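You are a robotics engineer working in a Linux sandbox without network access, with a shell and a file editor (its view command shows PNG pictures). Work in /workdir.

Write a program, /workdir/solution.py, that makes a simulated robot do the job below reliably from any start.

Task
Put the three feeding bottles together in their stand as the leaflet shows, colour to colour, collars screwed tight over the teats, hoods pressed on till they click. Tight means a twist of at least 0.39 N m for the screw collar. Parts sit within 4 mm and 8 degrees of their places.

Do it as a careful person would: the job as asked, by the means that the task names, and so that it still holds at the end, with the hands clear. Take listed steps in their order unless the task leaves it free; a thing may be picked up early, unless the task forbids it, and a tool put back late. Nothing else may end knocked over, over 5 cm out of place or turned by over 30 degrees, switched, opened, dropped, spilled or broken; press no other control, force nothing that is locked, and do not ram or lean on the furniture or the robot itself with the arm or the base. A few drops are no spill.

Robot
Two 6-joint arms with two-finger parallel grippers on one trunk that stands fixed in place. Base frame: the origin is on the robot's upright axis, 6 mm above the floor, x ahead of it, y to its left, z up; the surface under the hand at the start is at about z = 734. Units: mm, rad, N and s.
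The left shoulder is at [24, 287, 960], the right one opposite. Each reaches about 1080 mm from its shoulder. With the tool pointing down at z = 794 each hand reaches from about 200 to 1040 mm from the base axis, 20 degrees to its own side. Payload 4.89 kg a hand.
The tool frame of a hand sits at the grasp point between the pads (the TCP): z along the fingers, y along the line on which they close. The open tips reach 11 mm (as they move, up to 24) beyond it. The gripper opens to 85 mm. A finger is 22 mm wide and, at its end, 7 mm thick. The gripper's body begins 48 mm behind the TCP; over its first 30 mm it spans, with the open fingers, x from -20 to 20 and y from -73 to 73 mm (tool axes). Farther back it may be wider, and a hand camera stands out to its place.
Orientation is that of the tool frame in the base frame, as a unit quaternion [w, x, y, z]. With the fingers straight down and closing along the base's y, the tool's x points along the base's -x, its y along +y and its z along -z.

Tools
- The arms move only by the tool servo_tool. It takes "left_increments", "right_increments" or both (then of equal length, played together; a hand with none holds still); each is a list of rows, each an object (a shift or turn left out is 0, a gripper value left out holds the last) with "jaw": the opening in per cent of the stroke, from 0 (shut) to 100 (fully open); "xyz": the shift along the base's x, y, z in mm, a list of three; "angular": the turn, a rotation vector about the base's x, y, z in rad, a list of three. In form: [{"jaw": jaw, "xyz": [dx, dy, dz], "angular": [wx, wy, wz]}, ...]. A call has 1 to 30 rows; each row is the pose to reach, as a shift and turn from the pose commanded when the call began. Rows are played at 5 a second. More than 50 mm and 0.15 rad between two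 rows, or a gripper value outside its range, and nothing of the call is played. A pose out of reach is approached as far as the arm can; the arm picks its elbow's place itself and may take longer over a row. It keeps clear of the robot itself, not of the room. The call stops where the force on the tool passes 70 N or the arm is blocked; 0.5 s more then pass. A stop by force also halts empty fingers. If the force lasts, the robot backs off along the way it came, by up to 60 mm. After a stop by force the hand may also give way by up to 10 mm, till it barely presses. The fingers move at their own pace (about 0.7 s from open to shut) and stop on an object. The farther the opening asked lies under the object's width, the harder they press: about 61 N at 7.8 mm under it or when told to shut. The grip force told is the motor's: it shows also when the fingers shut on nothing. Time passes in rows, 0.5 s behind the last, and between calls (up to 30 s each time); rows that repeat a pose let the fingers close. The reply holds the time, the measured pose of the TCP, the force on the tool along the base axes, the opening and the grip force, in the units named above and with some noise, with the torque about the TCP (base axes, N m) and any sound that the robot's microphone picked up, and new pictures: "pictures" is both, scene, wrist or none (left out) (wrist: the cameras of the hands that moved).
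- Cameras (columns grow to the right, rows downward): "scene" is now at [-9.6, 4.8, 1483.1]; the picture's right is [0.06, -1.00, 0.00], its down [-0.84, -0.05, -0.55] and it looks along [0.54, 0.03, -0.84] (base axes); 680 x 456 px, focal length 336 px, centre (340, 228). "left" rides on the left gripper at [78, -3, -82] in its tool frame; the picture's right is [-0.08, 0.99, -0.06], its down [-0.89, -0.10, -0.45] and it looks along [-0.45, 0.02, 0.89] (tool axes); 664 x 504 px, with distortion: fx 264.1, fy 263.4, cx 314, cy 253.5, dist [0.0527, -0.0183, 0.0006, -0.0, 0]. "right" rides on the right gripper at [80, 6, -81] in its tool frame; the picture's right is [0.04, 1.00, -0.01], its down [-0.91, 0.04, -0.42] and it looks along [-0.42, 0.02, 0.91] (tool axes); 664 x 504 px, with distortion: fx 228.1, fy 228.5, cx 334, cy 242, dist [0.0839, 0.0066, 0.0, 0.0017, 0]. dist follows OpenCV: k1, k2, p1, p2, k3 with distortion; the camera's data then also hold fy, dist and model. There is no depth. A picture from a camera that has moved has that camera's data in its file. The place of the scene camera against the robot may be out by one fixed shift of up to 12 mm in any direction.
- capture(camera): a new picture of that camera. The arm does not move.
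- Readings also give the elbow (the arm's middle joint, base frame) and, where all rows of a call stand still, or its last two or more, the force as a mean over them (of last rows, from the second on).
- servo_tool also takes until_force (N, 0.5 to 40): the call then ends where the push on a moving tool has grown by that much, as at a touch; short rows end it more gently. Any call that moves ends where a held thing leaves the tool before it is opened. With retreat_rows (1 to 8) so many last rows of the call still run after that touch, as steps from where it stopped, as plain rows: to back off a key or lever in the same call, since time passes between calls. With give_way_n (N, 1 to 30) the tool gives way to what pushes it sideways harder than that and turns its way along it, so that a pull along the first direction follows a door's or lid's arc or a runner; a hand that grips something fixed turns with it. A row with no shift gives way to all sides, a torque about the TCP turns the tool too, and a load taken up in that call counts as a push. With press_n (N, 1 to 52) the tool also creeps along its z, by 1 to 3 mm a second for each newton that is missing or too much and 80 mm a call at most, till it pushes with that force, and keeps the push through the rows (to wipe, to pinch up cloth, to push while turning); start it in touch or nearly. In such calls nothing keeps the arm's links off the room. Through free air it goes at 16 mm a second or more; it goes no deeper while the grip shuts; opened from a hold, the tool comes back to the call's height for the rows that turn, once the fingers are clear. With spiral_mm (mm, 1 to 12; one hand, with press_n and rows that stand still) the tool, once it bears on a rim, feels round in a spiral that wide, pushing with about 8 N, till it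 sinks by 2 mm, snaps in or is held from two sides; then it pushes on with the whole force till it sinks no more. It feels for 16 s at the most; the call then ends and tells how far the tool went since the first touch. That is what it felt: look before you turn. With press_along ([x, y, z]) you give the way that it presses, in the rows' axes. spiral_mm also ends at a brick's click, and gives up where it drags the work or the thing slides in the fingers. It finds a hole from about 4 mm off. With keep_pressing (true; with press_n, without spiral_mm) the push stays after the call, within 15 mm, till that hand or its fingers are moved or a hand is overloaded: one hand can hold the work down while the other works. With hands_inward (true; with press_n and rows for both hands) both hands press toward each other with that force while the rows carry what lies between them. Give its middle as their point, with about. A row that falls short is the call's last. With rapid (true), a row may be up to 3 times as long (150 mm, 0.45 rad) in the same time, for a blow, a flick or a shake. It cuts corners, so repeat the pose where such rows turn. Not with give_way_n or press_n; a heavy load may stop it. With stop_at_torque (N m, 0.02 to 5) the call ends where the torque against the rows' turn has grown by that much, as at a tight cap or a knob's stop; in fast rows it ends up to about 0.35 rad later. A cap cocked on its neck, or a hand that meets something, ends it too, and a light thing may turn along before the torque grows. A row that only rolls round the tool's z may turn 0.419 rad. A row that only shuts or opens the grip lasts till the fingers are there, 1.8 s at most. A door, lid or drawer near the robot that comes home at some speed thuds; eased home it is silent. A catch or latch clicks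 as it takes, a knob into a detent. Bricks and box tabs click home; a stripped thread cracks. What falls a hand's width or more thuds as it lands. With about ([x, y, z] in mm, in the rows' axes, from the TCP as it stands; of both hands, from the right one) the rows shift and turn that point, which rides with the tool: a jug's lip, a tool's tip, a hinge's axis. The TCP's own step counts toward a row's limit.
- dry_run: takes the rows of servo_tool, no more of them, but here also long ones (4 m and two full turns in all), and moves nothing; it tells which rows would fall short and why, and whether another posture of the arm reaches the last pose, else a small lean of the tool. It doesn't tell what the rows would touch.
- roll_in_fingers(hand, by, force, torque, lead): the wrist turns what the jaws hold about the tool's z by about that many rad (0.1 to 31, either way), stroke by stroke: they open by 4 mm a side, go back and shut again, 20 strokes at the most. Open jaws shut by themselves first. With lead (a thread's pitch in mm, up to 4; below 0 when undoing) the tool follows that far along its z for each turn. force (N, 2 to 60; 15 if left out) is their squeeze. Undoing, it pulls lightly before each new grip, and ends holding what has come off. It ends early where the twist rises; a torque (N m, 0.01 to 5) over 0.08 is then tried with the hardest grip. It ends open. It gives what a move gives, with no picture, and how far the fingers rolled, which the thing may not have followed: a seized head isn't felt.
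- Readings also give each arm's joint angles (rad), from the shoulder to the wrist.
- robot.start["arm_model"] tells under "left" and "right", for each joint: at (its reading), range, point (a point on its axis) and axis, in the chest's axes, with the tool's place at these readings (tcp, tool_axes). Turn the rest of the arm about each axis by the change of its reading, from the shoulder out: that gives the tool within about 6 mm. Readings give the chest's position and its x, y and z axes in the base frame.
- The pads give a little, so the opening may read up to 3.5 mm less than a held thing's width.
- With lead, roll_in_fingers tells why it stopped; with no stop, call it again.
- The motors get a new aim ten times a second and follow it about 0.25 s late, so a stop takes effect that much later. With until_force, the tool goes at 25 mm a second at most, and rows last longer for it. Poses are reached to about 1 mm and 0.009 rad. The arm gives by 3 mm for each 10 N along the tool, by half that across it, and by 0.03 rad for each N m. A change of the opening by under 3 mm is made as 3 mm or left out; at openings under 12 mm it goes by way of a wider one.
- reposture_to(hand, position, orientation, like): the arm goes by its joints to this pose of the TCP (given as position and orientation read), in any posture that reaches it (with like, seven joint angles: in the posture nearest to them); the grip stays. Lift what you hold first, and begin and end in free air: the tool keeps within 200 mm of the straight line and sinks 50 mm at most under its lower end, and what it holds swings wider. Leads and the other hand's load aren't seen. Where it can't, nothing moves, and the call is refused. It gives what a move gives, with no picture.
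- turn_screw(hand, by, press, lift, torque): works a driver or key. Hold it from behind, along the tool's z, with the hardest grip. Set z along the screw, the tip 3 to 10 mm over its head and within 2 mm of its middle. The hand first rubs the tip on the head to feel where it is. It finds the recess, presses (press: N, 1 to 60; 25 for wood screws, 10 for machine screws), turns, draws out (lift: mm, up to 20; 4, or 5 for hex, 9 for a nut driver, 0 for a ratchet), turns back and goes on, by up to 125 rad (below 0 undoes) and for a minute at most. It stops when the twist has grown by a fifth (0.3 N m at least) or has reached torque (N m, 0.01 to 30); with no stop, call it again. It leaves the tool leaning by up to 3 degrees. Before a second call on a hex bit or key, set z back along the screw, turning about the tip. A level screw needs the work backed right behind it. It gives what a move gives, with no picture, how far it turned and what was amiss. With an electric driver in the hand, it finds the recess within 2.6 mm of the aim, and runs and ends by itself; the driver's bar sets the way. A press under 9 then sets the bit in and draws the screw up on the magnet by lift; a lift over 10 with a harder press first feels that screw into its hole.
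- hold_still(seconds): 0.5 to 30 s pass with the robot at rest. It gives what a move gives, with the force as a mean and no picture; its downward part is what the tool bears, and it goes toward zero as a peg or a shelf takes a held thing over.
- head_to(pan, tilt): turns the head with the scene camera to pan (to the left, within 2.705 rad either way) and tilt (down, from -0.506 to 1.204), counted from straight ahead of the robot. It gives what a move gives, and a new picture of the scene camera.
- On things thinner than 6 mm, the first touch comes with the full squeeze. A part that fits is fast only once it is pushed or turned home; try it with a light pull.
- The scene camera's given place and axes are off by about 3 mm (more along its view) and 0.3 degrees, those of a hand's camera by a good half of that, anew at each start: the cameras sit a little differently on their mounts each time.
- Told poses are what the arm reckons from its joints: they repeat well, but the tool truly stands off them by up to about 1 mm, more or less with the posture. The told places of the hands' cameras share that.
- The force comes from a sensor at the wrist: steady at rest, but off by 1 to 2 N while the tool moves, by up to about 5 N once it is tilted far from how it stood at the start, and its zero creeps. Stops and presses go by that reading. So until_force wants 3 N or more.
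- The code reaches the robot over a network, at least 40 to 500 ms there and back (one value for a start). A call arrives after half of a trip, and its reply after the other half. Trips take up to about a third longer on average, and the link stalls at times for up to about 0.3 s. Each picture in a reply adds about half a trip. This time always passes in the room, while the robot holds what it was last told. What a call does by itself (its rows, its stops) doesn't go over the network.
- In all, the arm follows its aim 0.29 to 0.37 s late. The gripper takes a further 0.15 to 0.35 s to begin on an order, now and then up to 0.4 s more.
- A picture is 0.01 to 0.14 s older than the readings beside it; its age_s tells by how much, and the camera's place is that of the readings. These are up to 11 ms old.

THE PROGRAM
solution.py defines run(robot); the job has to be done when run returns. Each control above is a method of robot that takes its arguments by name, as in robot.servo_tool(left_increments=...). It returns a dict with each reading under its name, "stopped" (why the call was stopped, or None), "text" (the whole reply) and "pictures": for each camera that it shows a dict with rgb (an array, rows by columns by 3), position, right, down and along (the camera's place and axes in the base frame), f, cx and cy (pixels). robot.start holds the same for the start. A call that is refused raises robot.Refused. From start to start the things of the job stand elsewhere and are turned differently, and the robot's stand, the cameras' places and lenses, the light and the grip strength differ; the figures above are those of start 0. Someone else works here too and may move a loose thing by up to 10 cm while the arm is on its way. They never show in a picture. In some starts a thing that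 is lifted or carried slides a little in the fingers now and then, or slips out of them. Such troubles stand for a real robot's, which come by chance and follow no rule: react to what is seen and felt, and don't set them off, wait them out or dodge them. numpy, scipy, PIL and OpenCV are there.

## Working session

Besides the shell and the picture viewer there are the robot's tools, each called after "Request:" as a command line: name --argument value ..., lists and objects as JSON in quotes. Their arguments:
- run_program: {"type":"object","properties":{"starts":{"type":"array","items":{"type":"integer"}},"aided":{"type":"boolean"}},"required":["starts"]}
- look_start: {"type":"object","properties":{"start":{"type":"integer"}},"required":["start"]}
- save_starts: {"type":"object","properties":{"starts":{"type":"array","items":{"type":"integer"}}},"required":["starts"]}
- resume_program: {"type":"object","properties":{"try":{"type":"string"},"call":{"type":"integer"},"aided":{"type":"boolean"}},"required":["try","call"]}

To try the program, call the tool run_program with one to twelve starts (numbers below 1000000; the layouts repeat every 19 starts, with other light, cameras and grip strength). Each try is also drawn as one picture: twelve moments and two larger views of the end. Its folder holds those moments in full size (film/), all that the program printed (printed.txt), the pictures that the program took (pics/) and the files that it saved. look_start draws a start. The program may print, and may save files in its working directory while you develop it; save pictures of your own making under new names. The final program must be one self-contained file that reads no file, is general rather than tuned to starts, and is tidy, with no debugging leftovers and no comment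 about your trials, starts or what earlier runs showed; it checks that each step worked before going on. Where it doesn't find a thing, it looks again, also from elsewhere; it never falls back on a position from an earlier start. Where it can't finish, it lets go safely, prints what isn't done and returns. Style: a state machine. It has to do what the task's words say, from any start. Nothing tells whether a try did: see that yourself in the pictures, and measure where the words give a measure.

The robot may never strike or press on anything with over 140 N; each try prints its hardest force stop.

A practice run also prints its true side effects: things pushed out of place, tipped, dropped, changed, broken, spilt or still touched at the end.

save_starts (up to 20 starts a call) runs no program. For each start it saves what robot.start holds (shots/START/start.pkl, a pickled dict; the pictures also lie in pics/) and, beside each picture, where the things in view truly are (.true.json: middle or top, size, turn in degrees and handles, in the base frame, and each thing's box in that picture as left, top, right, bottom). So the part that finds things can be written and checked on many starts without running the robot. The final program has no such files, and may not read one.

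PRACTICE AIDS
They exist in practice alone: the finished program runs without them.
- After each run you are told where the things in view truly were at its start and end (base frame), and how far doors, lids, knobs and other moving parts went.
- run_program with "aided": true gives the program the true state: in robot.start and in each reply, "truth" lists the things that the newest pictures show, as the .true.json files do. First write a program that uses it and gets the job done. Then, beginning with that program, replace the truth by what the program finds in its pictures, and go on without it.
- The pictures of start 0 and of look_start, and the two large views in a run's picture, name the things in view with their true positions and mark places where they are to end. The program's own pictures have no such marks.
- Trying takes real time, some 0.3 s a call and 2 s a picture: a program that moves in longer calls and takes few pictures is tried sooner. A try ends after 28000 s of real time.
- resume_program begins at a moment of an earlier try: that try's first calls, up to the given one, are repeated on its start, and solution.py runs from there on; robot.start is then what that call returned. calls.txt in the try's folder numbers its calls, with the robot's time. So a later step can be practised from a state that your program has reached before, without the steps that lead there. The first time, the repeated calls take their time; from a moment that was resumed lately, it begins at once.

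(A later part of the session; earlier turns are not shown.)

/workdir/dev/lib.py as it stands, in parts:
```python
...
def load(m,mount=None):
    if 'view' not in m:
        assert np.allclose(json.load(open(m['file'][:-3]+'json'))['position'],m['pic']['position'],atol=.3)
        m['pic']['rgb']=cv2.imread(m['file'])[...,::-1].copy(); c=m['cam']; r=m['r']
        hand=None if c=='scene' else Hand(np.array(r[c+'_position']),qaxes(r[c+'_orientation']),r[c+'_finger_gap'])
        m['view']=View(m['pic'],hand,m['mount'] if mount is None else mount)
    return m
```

View /workdir/runs/021_start271/film.png

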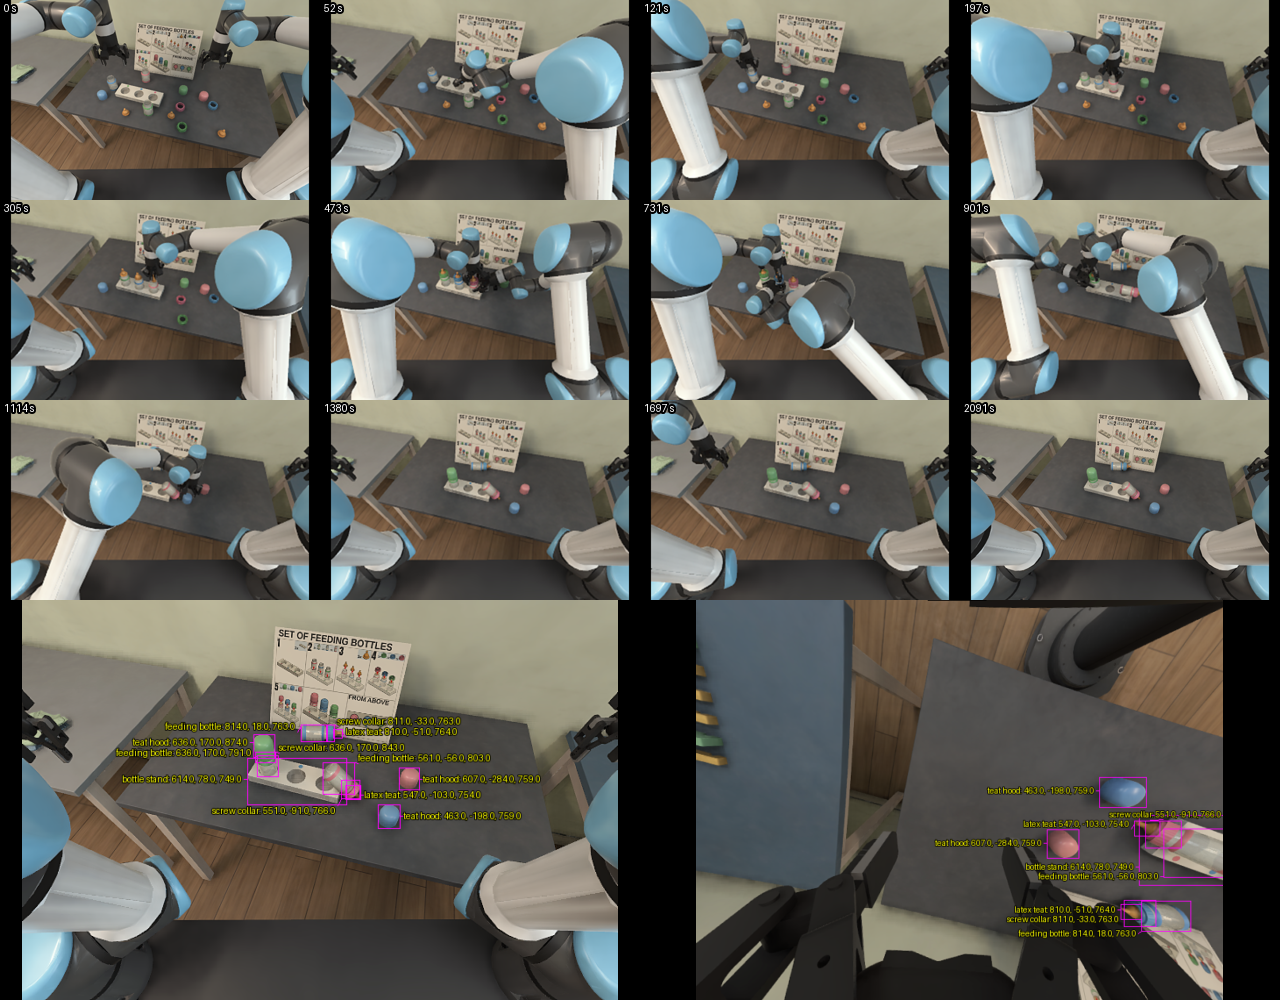

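```bash
cd /workdir && awk '$1>=341 && $1<=353' runs/021_start271/log.txt | cut -c1-260; python3 - <<'P'
import pickle, numpy as np
np.set_printoptions(precision=2,suppress=True,linewidth=200)
st,rec=pickle.load(open('runs/021_start271/rec.pkl','rb'))
for i in range(344,351):
    n,k,r=rec[i]
    if n!='servo_tool': continue
    h='left' if 'left_increments' in k else 'right'
    print(i+1,h,np.array(r[h+'_position']),np.array(r[h+'_joint angles']),np.array(r[h+'_elbow']))
    if i+1 in (347,348,349):
        for row in k[h+'_increments']: print('    ',np.array(row.get('xyz')),np.array(row.get('angular',[0,0,0])))
P
cat dev/v1.py; ls runs/021_start271/pics | head -100 | tr '\n' ' '
```

```text
341 t781    . l 3   [622.8 131.9 937.7] F [ 0.1 -0.1  0.3] Tz 0.01 g 72.1 0.0 j7 -0.19
342 t782    . l 1  {'pictures': 'wrist'} [623.1 131.8 937.6] F [ 0.4 -0.3  0.5] Tz -0.01 g 72.1 0.0 j7 -0.19
342 t782 locate blue collar [623.6 130.9 844.9] tilt 0.0  shift [ 0.4 -1.2 -1.5] 0.8
342 t782 relyaw []
343 t786    . l 13   [ 419.6  559.9 1054.3] F [-0.2 -0.6  0. ] Tz 0.0 g 72.1 0.1 j7 -0.721
344 t787    . r 1 jaw  [614.7 134.5 806.9] F [2.4 2.8 1.3] Tz -0.48 g 71.6 0.0 j7 0.817
345 t788    . r 8   [614.6 134.4 816.2] F [2.8 4.1 1. ] Tz -0.67 g 71.6 0.1 j7 0.831 right hand out of reach, approached as far as the arm can: row 1 (row 1: the arm would meet the robot's body; 
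345 t788 == HOLD tighten green left
346 t788    . dry_run every row is in reach
346 t788 plan ('left', array([ 42.2, -74. ,  95.9]), 1.6)
347 t790    . r 30   [614.7 134.3 819.5] F [3.1 3.2 1.8] Tz -0.56 g 71.6 0.0 j7 0.831 right hand out of reach, approached as far as the arm can: row 1 (row 1: the arm would meet the robot's body; 
348 t795    . r 19   [ 420.2 -559.7 1054.5] F [-0.2 -0.3  0.5] Tz 0.0 g 71.6 0.1 j7 -0.73
349 t798    . l 12   [710.7 216.8 947.7] F [ 0.3  0.  -0.1] Tz 0.01 g 72.1 0.1 j7 0.01
350 t799    . l 1  {'pictures': 'wrist'} [710.2 217.9 948. ] F [-0.4 -0.1  0.1] Tz 0.02 g 72.1 0.0 j7 0.01
350 t799 stand [628.9 131.4 734.5] 0.41
350 t799 !! SETBACK the green collar is not where it should be
350 t799 == RECOVER tighten green left
351 t802    . l 12   [ 419.6  560.1 1054.5] F [ 0.1 -0.2 -0.1] Tz 0.0 g 72.1 0.0 j7 -0.721
351 t802 == INSPECT tighten green left
352 t806    . l 13   [ 658.7  131.  1023.8] F [-0.3 -0.1  0.5] Tz 0.0 g 72.1 0.0 j7 0.253
353 t807    . l 1  {'pictures': 'wrist'} [ 658.3  130.9 1024. ] F [ 0.3 -0.1 -0.1] Tz -0.01 g 72.1 0.1 j7 0.253
345 right [614.6 134.4 816.2] [0.88 1.09 0.   1.36 3.12 2.61 0.83] [ 295.  -125.1 1155. ]
347 right [614.7 134.3 819.5] [0.88 1.09 0.   1.36 3.12 2.61 0.83] [ 295.1 -125.8 1157. ]
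     [ 0.    0.   34.67] [-0.  0. -0.]
     [ 0.    0.   69.33] [-0.  0. -0.]
     [  0.   0. 104.] [-0.  0. -0.]
     [  0.   0. 104.] [0.04 0.12 0.  ]
     [  0.   0. 104.] [0.09 0.24 0.  ]
     [  0.   0. 104.] [0.13 0.36 0.  ]
     [  0.   0. 104.] [0.17 0.49 0.  ]
     [  0.   0. 104.] [0.21 0.61 0.  ]
     [  0.   0. 104.] [0.26 0.73 0.  ]
     [  0.   0. 104.] [0.3  0.85 0.  ]
     [  0.   0. 104.] [0.34 0.97 0.  ]
     [  0.     0.   108.54] [0.38 1.09 0.  ]
     [-10.24 -36.54 113.08] [0.37 1.1  0.02]
     [-20.47 -73.08 113.08] [0.36 1.1  0.03]
     [ -30.71 -109.63  114.17] [0.35 1.1  0.05]
     [ -40.95 -146.17  114.17] [0.35 1.11 0.06]
     [ -51.18 -182.71  114.17] [0.34 1.11 0.08]
     [ -61.42 -219.25  114.17] [0.33 1.11 0.09]
     [ -71.66 -255.79  114.17] [0.32 1.11 0.11]
     [ -81.89 -292.34  114.17] [0.31 1.12 0.13]
     [ -92.13 -328.88  125.42] [0.3  1.12 0.14]
     [-102.37 -365.42  137.96] [0.29 1.12 0.16]
     [-112.61 -401.96  150.5 ] [0.28 1.13 0.17]
     [-122.84 -438.51  163.05] [0.27 1.13 0.19]
     [-133.08 -475.05  175.59] [0.26 1.13 0.21]
     [-143.32 -511.59  188.13] [0.25 1.13 0.22]
     [-153.55 -548.13  200.67] [0.24 1.14 0.24]
     [-163.79 -584.67  213.21] [0.23 1.14 0.25]
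     [-174.03 -621.22  225.76] [0.22 1.14 0.27]
     [-184.26 -657.76  238.3 ] [0.21 1.14 0.28]
348 right [ 420.2 -559.7 1054.5] [-0.73 -0.3   0.    2.05  1.75  1.56 -0.73] [ -28.1 -331.9 1365.9]
     [-10.24 -36.54  12.37] [0.02 0.06 0.02]
     [-20.48 -73.07  24.74] [0.04 0.12 0.04]
     [ -30.73 -109.61   37.11] [0.06 0.17 0.05]
     [ -40.97 -146.15   49.47] [0.07 0.23 0.07]
     [ -51.21 -182.68   61.84] [0.09 0.29 0.09]
     [ -61.45 -219.22   74.21] [0.1  0.35 0.11]
     [ -71.69 -255.76   86.58] [0.12 0.41 0.12]
     [ -81.94 -292.29   98.95] [0.13 0.47 0.14]
     [ -92.18 -328.83  111.32] [0.14 0.53 0.16]
     [-102.42 -365.37  123.68] [0.15 0.59 0.17]
     [-112.66 -401.91  136.05] [0.16 0.65 0.19]
     [-122.91 -438.44  148.42] [0.17 0.71 0.2 ]
     [-133.15 -474.98  160.79] [0.18 0.77 0.22]
     [-143.39 -511.52  173.16] [0.18 0.84 0.23]
     [-153.63 -548.05  185.53] [0.19 0.9  0.25]
     [-163.87 -584.59  197.89] [0.19 0.96 0.26]
     [-174.12 -621.13  210.26] [0.19 1.02 0.28]
     [-184.36 -657.66  222.63] [0.19 1.08 0.29]
     [-194.6 -694.2  235. ] [0.2  1.15 0.3 ]
349 left [710.7 216.8 947.7] [0.1  0.5  0.   1.44 1.93 1.57 0.01] [ 263.   392.1 1333. ]
     [-0.1 -0.2 -0.3] [-0.    0.    0.01]
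     [ 26.31 -31.28  -0.3 ] [ 0.  0. -0.]
     [ 52.73 -62.35  -9.94] [ 0.    0.   -0.01]
     [ 79.14 -93.43 -19.58] [ 0.    0.   -0.02]
     [ 105.55 -124.51  -29.22] [ 0.    0.   -0.03]
     [ 131.97 -155.58  -38.86] [ 0.    0.   -0.04]
     [ 158.38 -186.66  -48.5 ] [ 0.    0.   -0.05]
     [ 184.79 -217.73  -58.14] [ 0.    0.   -0.06]
     [ 211.21 -248.81  -67.78] [ 0.    0.   -0.07]
     [ 237.62 -279.89  -77.42] [ 0.    0.   -0.08]
     [ 264.03 -310.96  -87.06] [ 0.    0.   -0.09]
     [ 290.45 -342.04 -106.34] [ 0.   0.  -0.1]
350 left [710.2 217.9 948. ] [0.1  0.5  0.   1.45 1.94 1.57 0.01] [ 262.   392.  1332.9]
351 left [ 419.6  560.1 1054.5] [-0.73 -0.29  0.    2.04  1.75  1.57 -0.72] [ -27.2  333.  1367.1]
import sys; sys.path.insert(0,'/workdir/dev')
from lib import *
d='/workdir/runs/'+sys.argv[1]; V=run_views(d)
ims=[]
for n in sys.argv[2:]:
    m=load(V[int(n)]); im=m['pic']['rgb'][...,::-1].copy(); cv2.putText(im,n,(5,20),0,0.7,(0,255,255),2); ims.append(im)
sheet(ims,'/workdir/pics/v1.png',min(len(ims),2))
000_left.json 000_left.png 000_right.json 000_right.png 000_scene.json 000_scene.png 006_scene.json 006_scene.png 008_left.json 008_left.png 011_left.json 011_left.png 014_left.json 014_left.png 016_left.json 016_left.png 019_left.json 019_left.png 023_right.json 023_right.png 026_right.json 026_right.png 029_right.json 029_right.png 031_right.json 031_right.png 034_right.json 034_right.png 038_right.json 038_right.png 040_right.json 040_right.png 043_right.json 043_right.png 047_left.json 047_left.png 050_left.json 050_left.png 052_left.json 052_left.png 056_left.json 056_left.png 058_left.json 058_left.png 066_left.json 066_left.png 070_left.json 070_left.png 076_left.json 076_left.png 078_left.json 078_left.png 080_left.json 080_left.png 088_left.json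 088_left.png 092_left.json 092_left.png 098_left.json 098_left.png 100_left.json 100_left.png 102_left.json 102_left.png 109_left.json 109_left.png 113_left.json 113_left.png 118_left.json 118_left.png 122_left.json 122_left.png 124_left.json 124_left.png 132_left.json 132_left.png 136_left.json 136_left.png 141_left.json 141_left.png 144_left.json 144_left.png 146_left.json 146_left.png 154_left.json 154_left.png 157_left.json 157_left.png 163_left.json 163_left.png 167_right.json 167_right.png 169_right.json 169_right.png 177_right.json 177_right.png 181_right.json 181_right.png 186_right.json 186_right.png 
```

```bash
cd /workdir && python3 - <<'P'
import pickle, numpy as np
np.set_printoptions(precision=2,suppress=True,linewidth=200)
st,rec=pickle.load(open('runs/021_start271/rec.pkl','rb'))
for i in list(range(278,288))+[300,320,336,342,343,344,346]:
    n,k,r=rec[i]
    ex=[l for l in r['text'].split('\n') if not l.startswith(('time', 'left_', 'right_', 'chest', 'head pan', 'truth'))]
    if n!='servo_tool': print(i+1,n,ex); continue
    h='right'
    print(i+1,list(k),np.array(r[h+'_position']),np.array(r[h+'_joint angles']),np.array(r[h+'_elbow']),r[h+'_contact_force'],r[h+'_torque'],ex)
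print(st['arm_model']['right'])
P
grep -l "meet the robot" runs/*/log.txt; grep -h -o "would meet[^;]*;" runs/*/log.txt | sort | uniq -c
```

```text
279 dry_run ['every row is in reach']
280 ['right_increments'] [670.5 166.2 948. ] [0.61 0.94 0.   0.68 1.62 1.58 0.  ] [ 339. -217. 1209.] [-0.8, 0.0, 0.6] [0.0, -0.11, 0.0] ["right joints allow a turn about the tool's z of: [2.967, -2.967]"]
281 ['right_increments', 'pictures'] [670.6 165.9 948.1] [0.61 0.94 0.   0.68 1.62 1.58 0.  ] [ 338.1 -218.1 1209.9] [-0.8, -0.1, 0.6] [0.01, -0.1, 0.0] ["right joints allow a turn about the tool's z of: [2.967, -2.967]"]
282 ['right_increments'] [612.8 134.5 919.5] [0.88 0.91 0.   1.41 2.99 2.59 0.81] [ 268.1 -158.  1222. ] [2.9, 3.5, 1.7] [-0.15, 0.46, -0.56] ["right joints allow a turn about the tool's z of: [2.269, -3.84]"]
283 ['right_increments', 'until_force'] [613.  134.6 917.5] [0.88 0.91 0.   1.41 3.   2.59 0.81] [ 269.  -157.  1220.1] [2.8, 3.8, 1.9] [-0.15, 0.5, -0.59] ["right hand out of reach, approached as far as the arm can: row 2 (row 2: the arm would meet the robot's body; short by 7.0 mm and 0.0 rad)", "right joints allow a turn about the tool's z of: [2.269, -3.84]"]
284 ['right_increments', 'until_force'] [612.9 134.1 806.8] [0.88 1.11 0.   1.37 3.15 2.59 0.81] [ 297.2 -122.9 1150. ] [2.6, 3.1, 2.2] [-0.1, 0.51, -0.49] ["right joints allow a turn about the tool's z of: [2.269, -3.84]"]
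285 ['right_increments'] [612.7 134.2 807.1] [0.88 1.1  0.   1.37 3.16 2.59 0.8 ] [ 296.9 -123.2 1150.9] [3.0, 3.2, 2.4] [-0.1, 0.54, -0.5] ["right joints allow a turn about the tool's z of: [2.269, -3.84]"]
286 ['right_increments'] [613.6 134.2 807.1] [0.88 1.1  0.   1.37 3.16 2.59 0.8 ] [ 296.9 -123.2 1150.9] [2.8, 3.6, 1.8] [-0.14, 0.52, -0.57] ["right joints allow a turn about the tool's z of: [2.269, -3.84]"]
287 ['left_increments'] [613.7 134.2 807.1] [0.88 1.1  0.   1.37 3.16 2.59 0.8 ] [ 296.9 -123.2 1150.9] [3.2, 3.5, 2.0] [-0.13, 0.52, -0.55] ["left joints allow a turn about the tool's z of: [2.793, -3.142]"]
288 ['left_increments', 'pictures'] [613.7 134.2 807.1] [0.88 1.11 0.   1.37 3.16 2.59 0.8 ] [ 297.1 -122.9 1150. ] [3.3, 3.2, 2.0] [-0.17, 0.53, -0.58] ["left joints allow a turn about the tool's z of: [2.793, -3.142]"]
301 ['left_increments', 'stop_at_torque'] [613.6 134.1 807. ] [0.88 1.11 0.   1.37 3.17 2.59 0.8 ] [ 296.9 -123.  1150.1] [2.6, 3.7, 1.7] [-0.16, 0.46, -0.56] ["left joints allow a turn about the tool's z of: [3.665, -2.443]"]
321 ['left_increments', 'stop_at_torque'] [613.6 134.1 806.9] [0.88 1.11 0.   1.37 3.17 2.59 0.8 ] [ 297. -123. 1150.] [2.8, 3.9, 1.7] [-0.17, 0.47, -0.62] ["left joints allow a turn about the tool's z of: [3.665, -2.443]"]
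337 ['left_increments'] [614.6 134.5 806.9] [0.88 1.11 0.   1.36 3.15 2.6  0.82] [ 298.2 -122.2 1148.9] [2.0, 3.7, 1.4] [-0.18, 0.41, -0.57] ["left joints allow a turn about the tool's z of: [2.967, -2.967]"]
343 ['left_increments'] [614.7 134.5 806.9] [0.88 1.11 0.   1.36 3.15 2.6  0.82] [ 298.2 -122.2 1148.9] [2.5, 3.0, 1.2] [-0.21, 0.41, -0.54] ["left joints allow a turn about the tool's z of: [2.269, -3.665]"]
344 ['right_increments'] [614.7 134.5 806.9] [0.88 1.11 0.   1.36 3.15 2.6  0.82] [ 298.2 -122.2 1148.9] [2.4, 2.8, 1.3] [-0.14, 0.39, -0.48] ["right joints allow a turn about the tool's z of: [2.269, -3.84]"]
345 ['right_increments'] [614.6 134.4 816.2] [0.88 1.09 0.   1.36 3.12 2.61 0.83] [ 295.  -125.1 1155. ] [2.8, 4.1, 1.0] [-0.22, 0.37, -0.67] ["right hand out of reach, approached as far as the arm can: row 1 (row 1: the arm would meet the robot's body; short by 4.0 mm and 0.0 rad)", "right joints allow a turn about the tool's z of: [2.094, -3.84]"]
347 ['right_increments'] [614.7 134.3 819.5] [0.88 1.09 0.   1.36 3.12 2.61 0.83] [ 295.1 -125.8 1157. ] [3.1, 3.2, 1.8] [-0.12, 0.48, -0.56] ["right hand out of reach, approached as far as the arm can: row 1 (row 1: the arm would meet the robot's body; short by 32.0 mm and 0.0 rad)", "right joints allow a turn about the tool's z of: [2.094, -3.84]"]
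{'at': [0.03368, 0.17157, 0.0, 1.75144, 1.923, 1.5708, 0.03456], 'range': [[-2.96706, 2.96706], [-1.65806, 1.95477], [0.0, 0.0], [0.03491, 2.86234], [-1.15192, 4.76475], [-2.96706, 2.96706], [-3.05433, 3.05433]], 'point': [[60.0, -420.0, 0.0], [55.4, -282.1, 0.0], [55.4, -282.1, 0.0], [132.3, -410.6, 418.8], [500.0, -398.2, 283.6], [495.7, -271.3, 283.6], [595.7, -267.9, 183.6]], 'axis': [[0.0, 0.0, 1.0], [-0.0336, 0.9994, 0.0], [0.0, 0.0, 0.0], [-0.0336, 0.9994, 0.0], [0.0336, -0.9994, 0.0], [-0.9994, -0.0336, -0.0001], [0.0001, -0.0001, -1.0]], 'slides': [False, False, False, False, False, False, False], 'tcp': [595.7, -267.9, 41.5], 'tool_axes': [[-1.0, 0.001, -0.0001], [0.001, 1.0, -0.0001], [0.0001, -0.0001, -1.0]]}
runs/014_start7/log.txt
runs/016_start5/log.txt
runs/017_start6/log.txt
runs/018_start18/log.txt
runs/018_start57/log.txt
runs/021_start205/log.txt
runs/021_start271/log.txt
    263 would meet the other arm;
     14 would meet the robot's body;
```

```bash
cd /workdir && grep -v '    \. ' runs/021_start391/log.txt | cut -c1-170 | sed -n '/PICK/,$p' | head -75
```

```text
57 t140 == PICK bottle green left
63 t181 pose green bottle [490.3 303.1 787.3] tilt 0.0  0.98
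66 t187 gripped pitch 0 37.6 [ 0.3 -0.  94.6] [-0. -0. -1.]
67 t188 == SEAT bottle green left
69 t192 stand [510.6  -2.6 743.3] 0.95
69 t192 inhand (array([ 0.1,  0.3, -0.8]), 'pitch -0.0', '', '0.97')
72 t199 slid False 0.84 
73 t203 lowered True [ 0.  -0.   0.7] 
77 t208 stand [510.6  -2.3 743.3] 0.81
77 t208 locate green bottle [593.6   3.3 792.9] tilt 0.0  shift [-0.3  0.2  0. ] 0.94
77 t208 == PICK bottle blue left
81 t214 pose blue bottle [553.  162.8 787.3] tilt 0.0  0.99
84 t220 gripped pitch -0 37.2 [ 0.   0.  94.6] [ 0. -0. -1.]
85 t221 == SEAT bottle blue left
87 t226 stand [510.7  -2.6 743.3] 0.82
87 t226 inhand (array([-0.4,  0.4, -1.4]), 'pitch -0.5', '', '0.93')
90 t232 slid False 0.84 
91 t237 lowered True [ 0.2 -0.9  1.3] 
95 t242 stand [510.9  -2.5 743.3] 0.83
95 t242 locate blue bottle [510.2   1.9 792.9] tilt 0.0  shift [-0.5 -0.1  0. ] 0.92
95 t242 == PICK bottle pink left
99 t247 pose pink bottle [757.7 -26.7 787.3] tilt 0.0  0.98
102 t253 gripped pitch 0 37.6 [-0.9  0.  94.7] [-0. -0. -1.]
103 t254 == SEAT bottle pink left
105 t258 stand [510.8  -2.3 743.3] 0.86
105 t258 inhand (array([-0.4,  0.4, -1. ]), 'pitch -0.4', '', '0.95')
108 t262 slid False 1.0 
109 t266 lowered True [ 0.3 -1.   1.3] 
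113 t271 stand [510.9  -2.3 743.3] 0.76
113 t271 locate pink bottle [427.1   0.6 792.9] tilt 0.0  shift [-0.3 -0.5  0. ] 0.96
113 t271 == PICK teat green left
118 t279 pose amber teat [ 676.6 -185.4  764.8] tilt 0.0  0.98
122 t288 gripped pitch -0 18.0 [ 0.  -0.  32.7] [ 0.  0. -1.]
123 t289 == SEAT teat green left
125 t293 stand [510.9  -2.7 743.3] 0.91
125 t293 locate green bottle [593.6   3.  792.9] tilt 0.0  shift [-0.5 -0.2  0. ] 0.92
125 t293 inhand (array([-4.3,  0.5,  7.8]), 'pitch -0.1', '', '0.55')
128 t297 slid True 0.78 
130 t299 stand [510.7  -2.6 743.3] 0.91
130 t299 locate green bottle [593.4   3.2 792.9] tilt 0.0  shift [-0.6 -0.2  0. ] 0.96
130 t299 inhand (array([-1.5,  0. ,  2.4]), 'pitch -0.1', '', '0.55')
133 t303 slid False 0.63 
134 t307 lowered True [ 1.4  0.7 -5.2] 
138 t312 stand [510.9  -2.7 743.3] 0.88
138 t312 !! SETBACK the amber teat is not where it should be
138 t312 == RECOVER teat green left
139 t316 == INSPECT teat green left
143 t326 stand [510.8  -2.2 743.3] 0.93
143 t326 progress pink 1 -> 1 [-0.3 -0.5]
145 t328 stand [510.8  -2.5 743.3] 0.91
145 t328 progress blue 1 -> 1 [-0.7 -0.3]
147 t330 stand [511.   -2.9 743.3] 0.9
147 t330 progress green 1 -> 1 [-0.5 -0.2]
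147 t330 == SURVEY teat green left
160 t354 found green hood [554.4 362.9 764.8] tilt 0.0  0.96
160 t354 found amber teat [ 493.  -439.4  764.8] tilt 0.0  0.96
160 t354 found amber teat [ 587.9 -343.6  764.8] tilt 0.0  0.95
160 t354 found pink hood [423.1 172.9 764.8] tilt 0.0  0.95
160 t354 found green collar [ 686.5 -434.8  754.1] tilt 0.0  0.93
160 t354 found blue collar [ 385.5 -238.4  754.1] tilt 0.0  0.93
160 t354 found blue hood [527.7  84.8 764.8] tilt 0.0  0.93
160 t354 found pink collar [ 508.9 -237.7  754.1] tilt 0.0  0.89
160 t354 found amber teat [592.7  -6.8 858. ] tilt 53.7  0.85
160 t354 found 9 of 9 True
160 t354 == PICK teat green left
165 t375 pose amber teat [601.7  -2.5 845.7] tilt 56.3  0.85
170 t387 pose amber teat [601.8  -2.5 845.7] tilt 56.4  0.82
173 t399 gripped pitch -33 36.9 [ 4.2  0.  22.2] [-0.4  0.  -0.9]
174 t400 == SET_DOWN teat green left
177 t406 !! SETBACK the left hand was stopped on its way down
177 t406 == RECOVER teat green left
177 t406 == INSPECT teat green left
179 t409 == SET_DOWN teat green left
182 t414 !! SETBACK the left hand was stopped on its way down
182 t414 !! SETBACK the left hand was stopped on its way down
```

View /workdir/runs/021_start391/film.png

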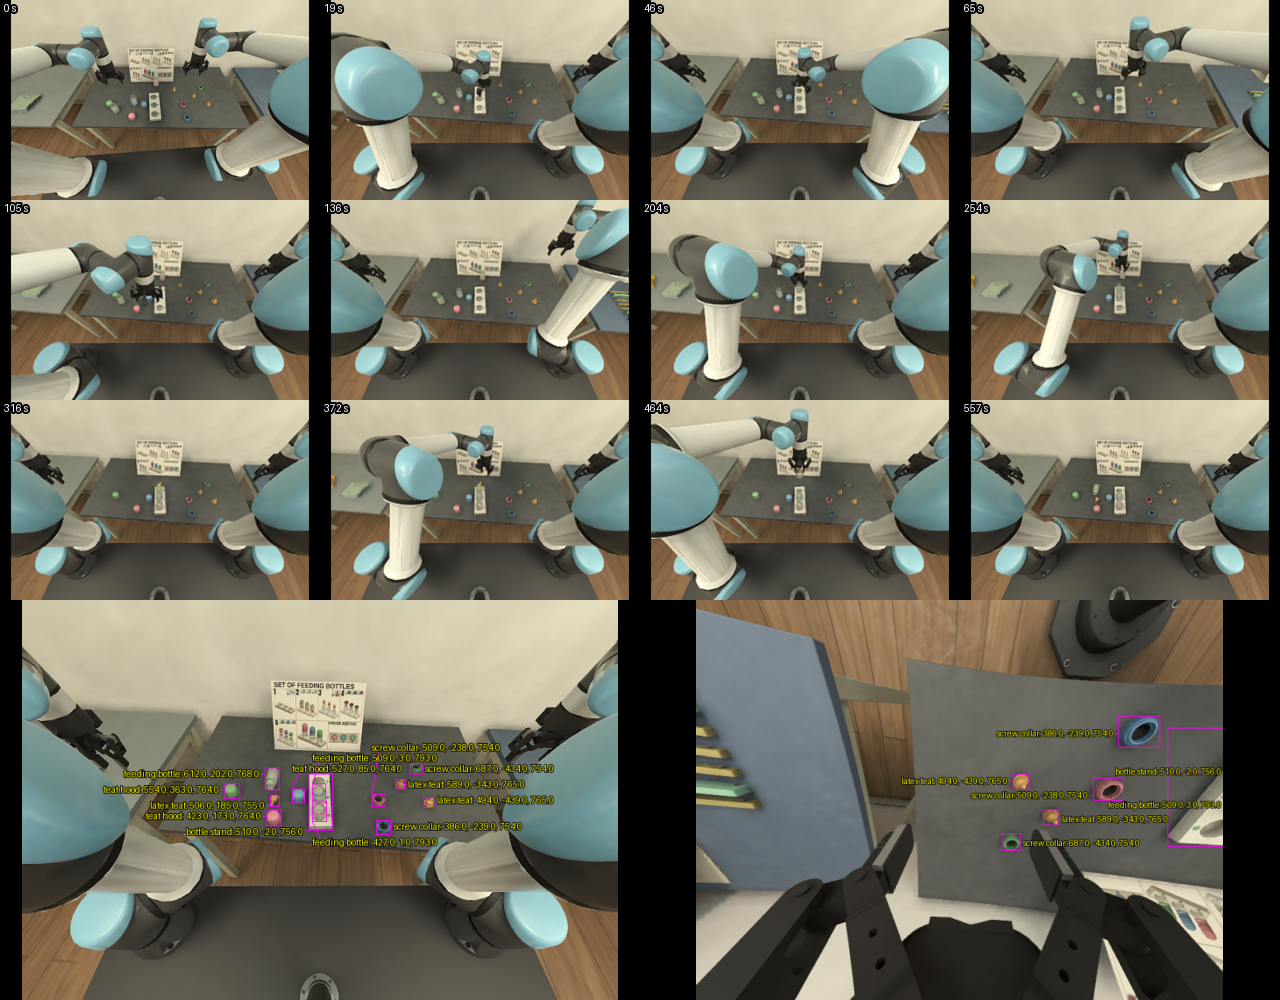

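```bash
cd /workdir && awk '$1>=118 && $1<=138 || $1>=170 && $1<=179' runs/021_start391/log.txt | cut -c1-200; python3 dev/v1.py 021_start391 125 133 138 170
```

```text
118 t279    . l 1  {'pictures': 'wrist'} [ 664.2 -176.9  846.4] F [ 0.  -0.2 -0.1] Tz 0.0 g 51.1 0.1 j7 0.094
118 t279 pose amber teat [ 676.6 -185.4  764.8] tilt 0.0  0.98
119 t281    . l 3   [ 677.7 -184.7  831.6] F [-0.7  0.4  0. ] Tz 0.01 g 51.1 0.1 j7 0.093
120 t284    . l 12  {'until_force': 6.0} [ 676.7 -185.5  775.9] F [-0.5  0.  -0.2] Tz -0.02 g 51.1 0.1 j7 0.094
121 t285    . l 1 jaw  [ 676.6 -185.6  775.6] F [-0.1  0.3 -0.4] Tz -0.01 g 30.4 0.0 j7 0.103
122 t288    . l 1 jaw  [ 676.6 -185.5  776. ] F [ 0.2  0.  -0.5] Tz 0.0 g 18.0 29.0 j7 0.094
122 t288 gripped pitch -0 18.0 [ 0.  -0.  32.7] [ 0.  0. -1.]
123 t289    . l 2   [ 677.1 -185.3  801.1] F [-0.1 -0.5 -0.6] Tz 0.0 g 18.0 29.5 j7 0.094
123 t289 == SEAT teat green left
124 t291    . l 6   [648.9 -18.1 924.1] F [ 0.2 -0.8  0. ] Tz 0.01 g 18.0 28.8 j7 0.079
125 t293    . l 1  {'pictures': 'wrist'} [648.9 -17.4 924. ] F [ 0.1 -1.1  0.3] Tz 0.0 g 18.0 29.0 j7 0.077
125 t293 stand [510.9  -2.7 743.3] 0.91
125 t293 locate green bottle [593.6   3.  792.9] tilt 0.0  shift [-0.5 -0.2  0. ] 0.92
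125 t293 inhand (array([-4.3,  0.5,  7.8]), 'pitch -0.1', '', '0.55')
126 t294    . l 3   [590.    4.7 904.1] F [-0.7 -0.4  0.5] Tz 0.0 g 18.0 29.2 j7 0.086
127 t296    . l 4  {'until_force': 6.0} [590.3   4.7 887.6] F [-0.5  0.2  0. ] Tz 0.0 g 18.0 29.4 j7 0.084
128 t297    . l 1  {'pictures': 'wrist'} [590.2   4.8 887.7] F [-0.5  0.  -0.1] Tz 0.0 g 18.0 29.5 j7 0.084
128 t297 slid True 0.78 
129 t298    . l 3   [644.  -16.7 932.8] F [-0.6 -0.3  0.2] Tz 0.02 g 18.0 29.2 j7 0.079
130 t299    . l 1  {'pictures': 'wrist'} [643.9 -16.5 932.3] F [-0.6 -0.7 -0.2] Tz 0.02 g 18.0 29.5 j7 0.079
130 t299 stand [510.7  -2.6 743.3] 0.91
130 t299 locate green bottle [593.4   3.2 792.9] tilt 0.0  shift [-0.6 -0.2  0. ] 0.96
130 t299 inhand (array([-1.5,  0. ,  2.4]), 'pitch -0.1', '', '0.55')
131 t301    . l 3   [588.    5.7 906.3] F [-0.4 -0.5  0. ] Tz 0.0 g 18.0 29.5 j7 0.086
132 t302    . l 4  {'until_force': 6.0} [588.5   5.3 889.4] F [-0.3 -0.5  0.4] Tz 0.02 g 18.0 28.8 j7 0.084
133 t303    . l 1  {'pictures': 'wrist'} [588.6   5.3 889.5] F [ 0.  -0.7  0.3] Tz 0.02 g 18.0 29.6 j7 0.084
133 t303 slid False 0.63 
134 t307    . l 13  {'until_force': 4.0} [589.2   5.5 869.3] F [-0.4 -0.4  0.8] Tz 0.0 g 18.0 29.5 j7 0.084 TOUCH
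134 t307 lowered True [ 1.4  0.7 -5.2] 
135 t308    . l 1 jaw  [589.2   5.5 869.3] F [-0.3 -0.4  0.7] Tz -0.01 g 50.4 0.0 j7 0.084
136 t309    . l 3   [588.9   5.7 909.5] F [-0.9 -0.5 -0.2] Tz -0.03 g 50.4 0.0 j7 0.084
137 t311    . l 3   [646.9 -18.6 934.3] F [-0.5 -0.4 -0.1] Tz -0.01 g 50.4 0.0 j7 0.079
138 t312    . l 1  {'pictures': 'wrist'} [646.7 -18.3 934.2] F [-0.4 -0.1 -0.2] Tz -0.01 g 50.4 0.0 j7 0.079
138 t312 stand [510.9  -2.7 743.3] 0.88
138 t312 !! SETBACK the amber teat is not where it should be
138 t312 == RECOVER teat green left
170 t387    . l 1  {'pictures': 'wrist'} [595.6 -11.6 920.4] F [-1.1 -0.2 -0.1] Tz 0.02 g 50.4 0.1 j7 1.51
170 t387 pose amber teat [601.8  -2.5 845.7] tilt 56.4  0.82
171 t394    . l 14   [599.6  -1.7 906.1] F [-3.1  1.5 -0.3] Tz -0.03 g 50.4 0.0 j7 -0.091
172 t397    . l 12  {'until_force': 6.0} [599.2  -1.9 850.4] F [-3.3  1.1 -0.4] Tz -0.06 g 50.4 0.1 j7 -0.091
173 t399    . l 1 jaw  [599.5  -1.8 850.2] F [-3.   1.6  2.1] Tz -0.04 g 36.9 49.3 j7 -0.093
173 t399 gripped pitch -33 36.9 [ 4.2  0.  22.2] [-0.4  0.  -0.9]
174 t400    . l 2   [598.6  -1.5 875.5] F [-2.6  0.8 -1.1] Tz -0.06 g 36.9 49.4 j7 -0.091
174 t400 == SET_DOWN teat green left
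175 t403    . l 9   [ 656.4 -125.   827.9] F [ 0.7 -2.8 -0.2] Tz 0.13 g 36.9 50.0 j7 0.059
176 t404    . l 9  {'until_force': 6.0} [ 656.  -124.8  823.6] F [ 0.1 -1.8  0.9] Tz 0.1 g 36.9 49.5 j7 0.058 TOUCH
177 t406    . l 8  {'until_force': 6.0} [ 655.7 -124.9  823.7] F [ 0.7 -2.4  0.9] Tz 0.07 g 36.9 49.0 j7 0.059 TOUCH
177 t406 !! SETBACK the left hand was stopped on its way down
177 t406 == RECOVER teat green left
177 t406 == INSPECT teat green left
178 t408    . l 9   [ 540.7   -2.7 1032.8] F [-0.3 -0.6 -0.6] Tz 0.0 g 36.9 49.4 j7 0.51
179 t409    . l 1  {'pictures': 'wrist'} [ 540.9   -2.8 1032.8] F [-0.3 -0.7 -0.2] Tz -0.01 g 36.9 49.2 j7 0.51
179 t409 == SET_DOWN teat green left
```

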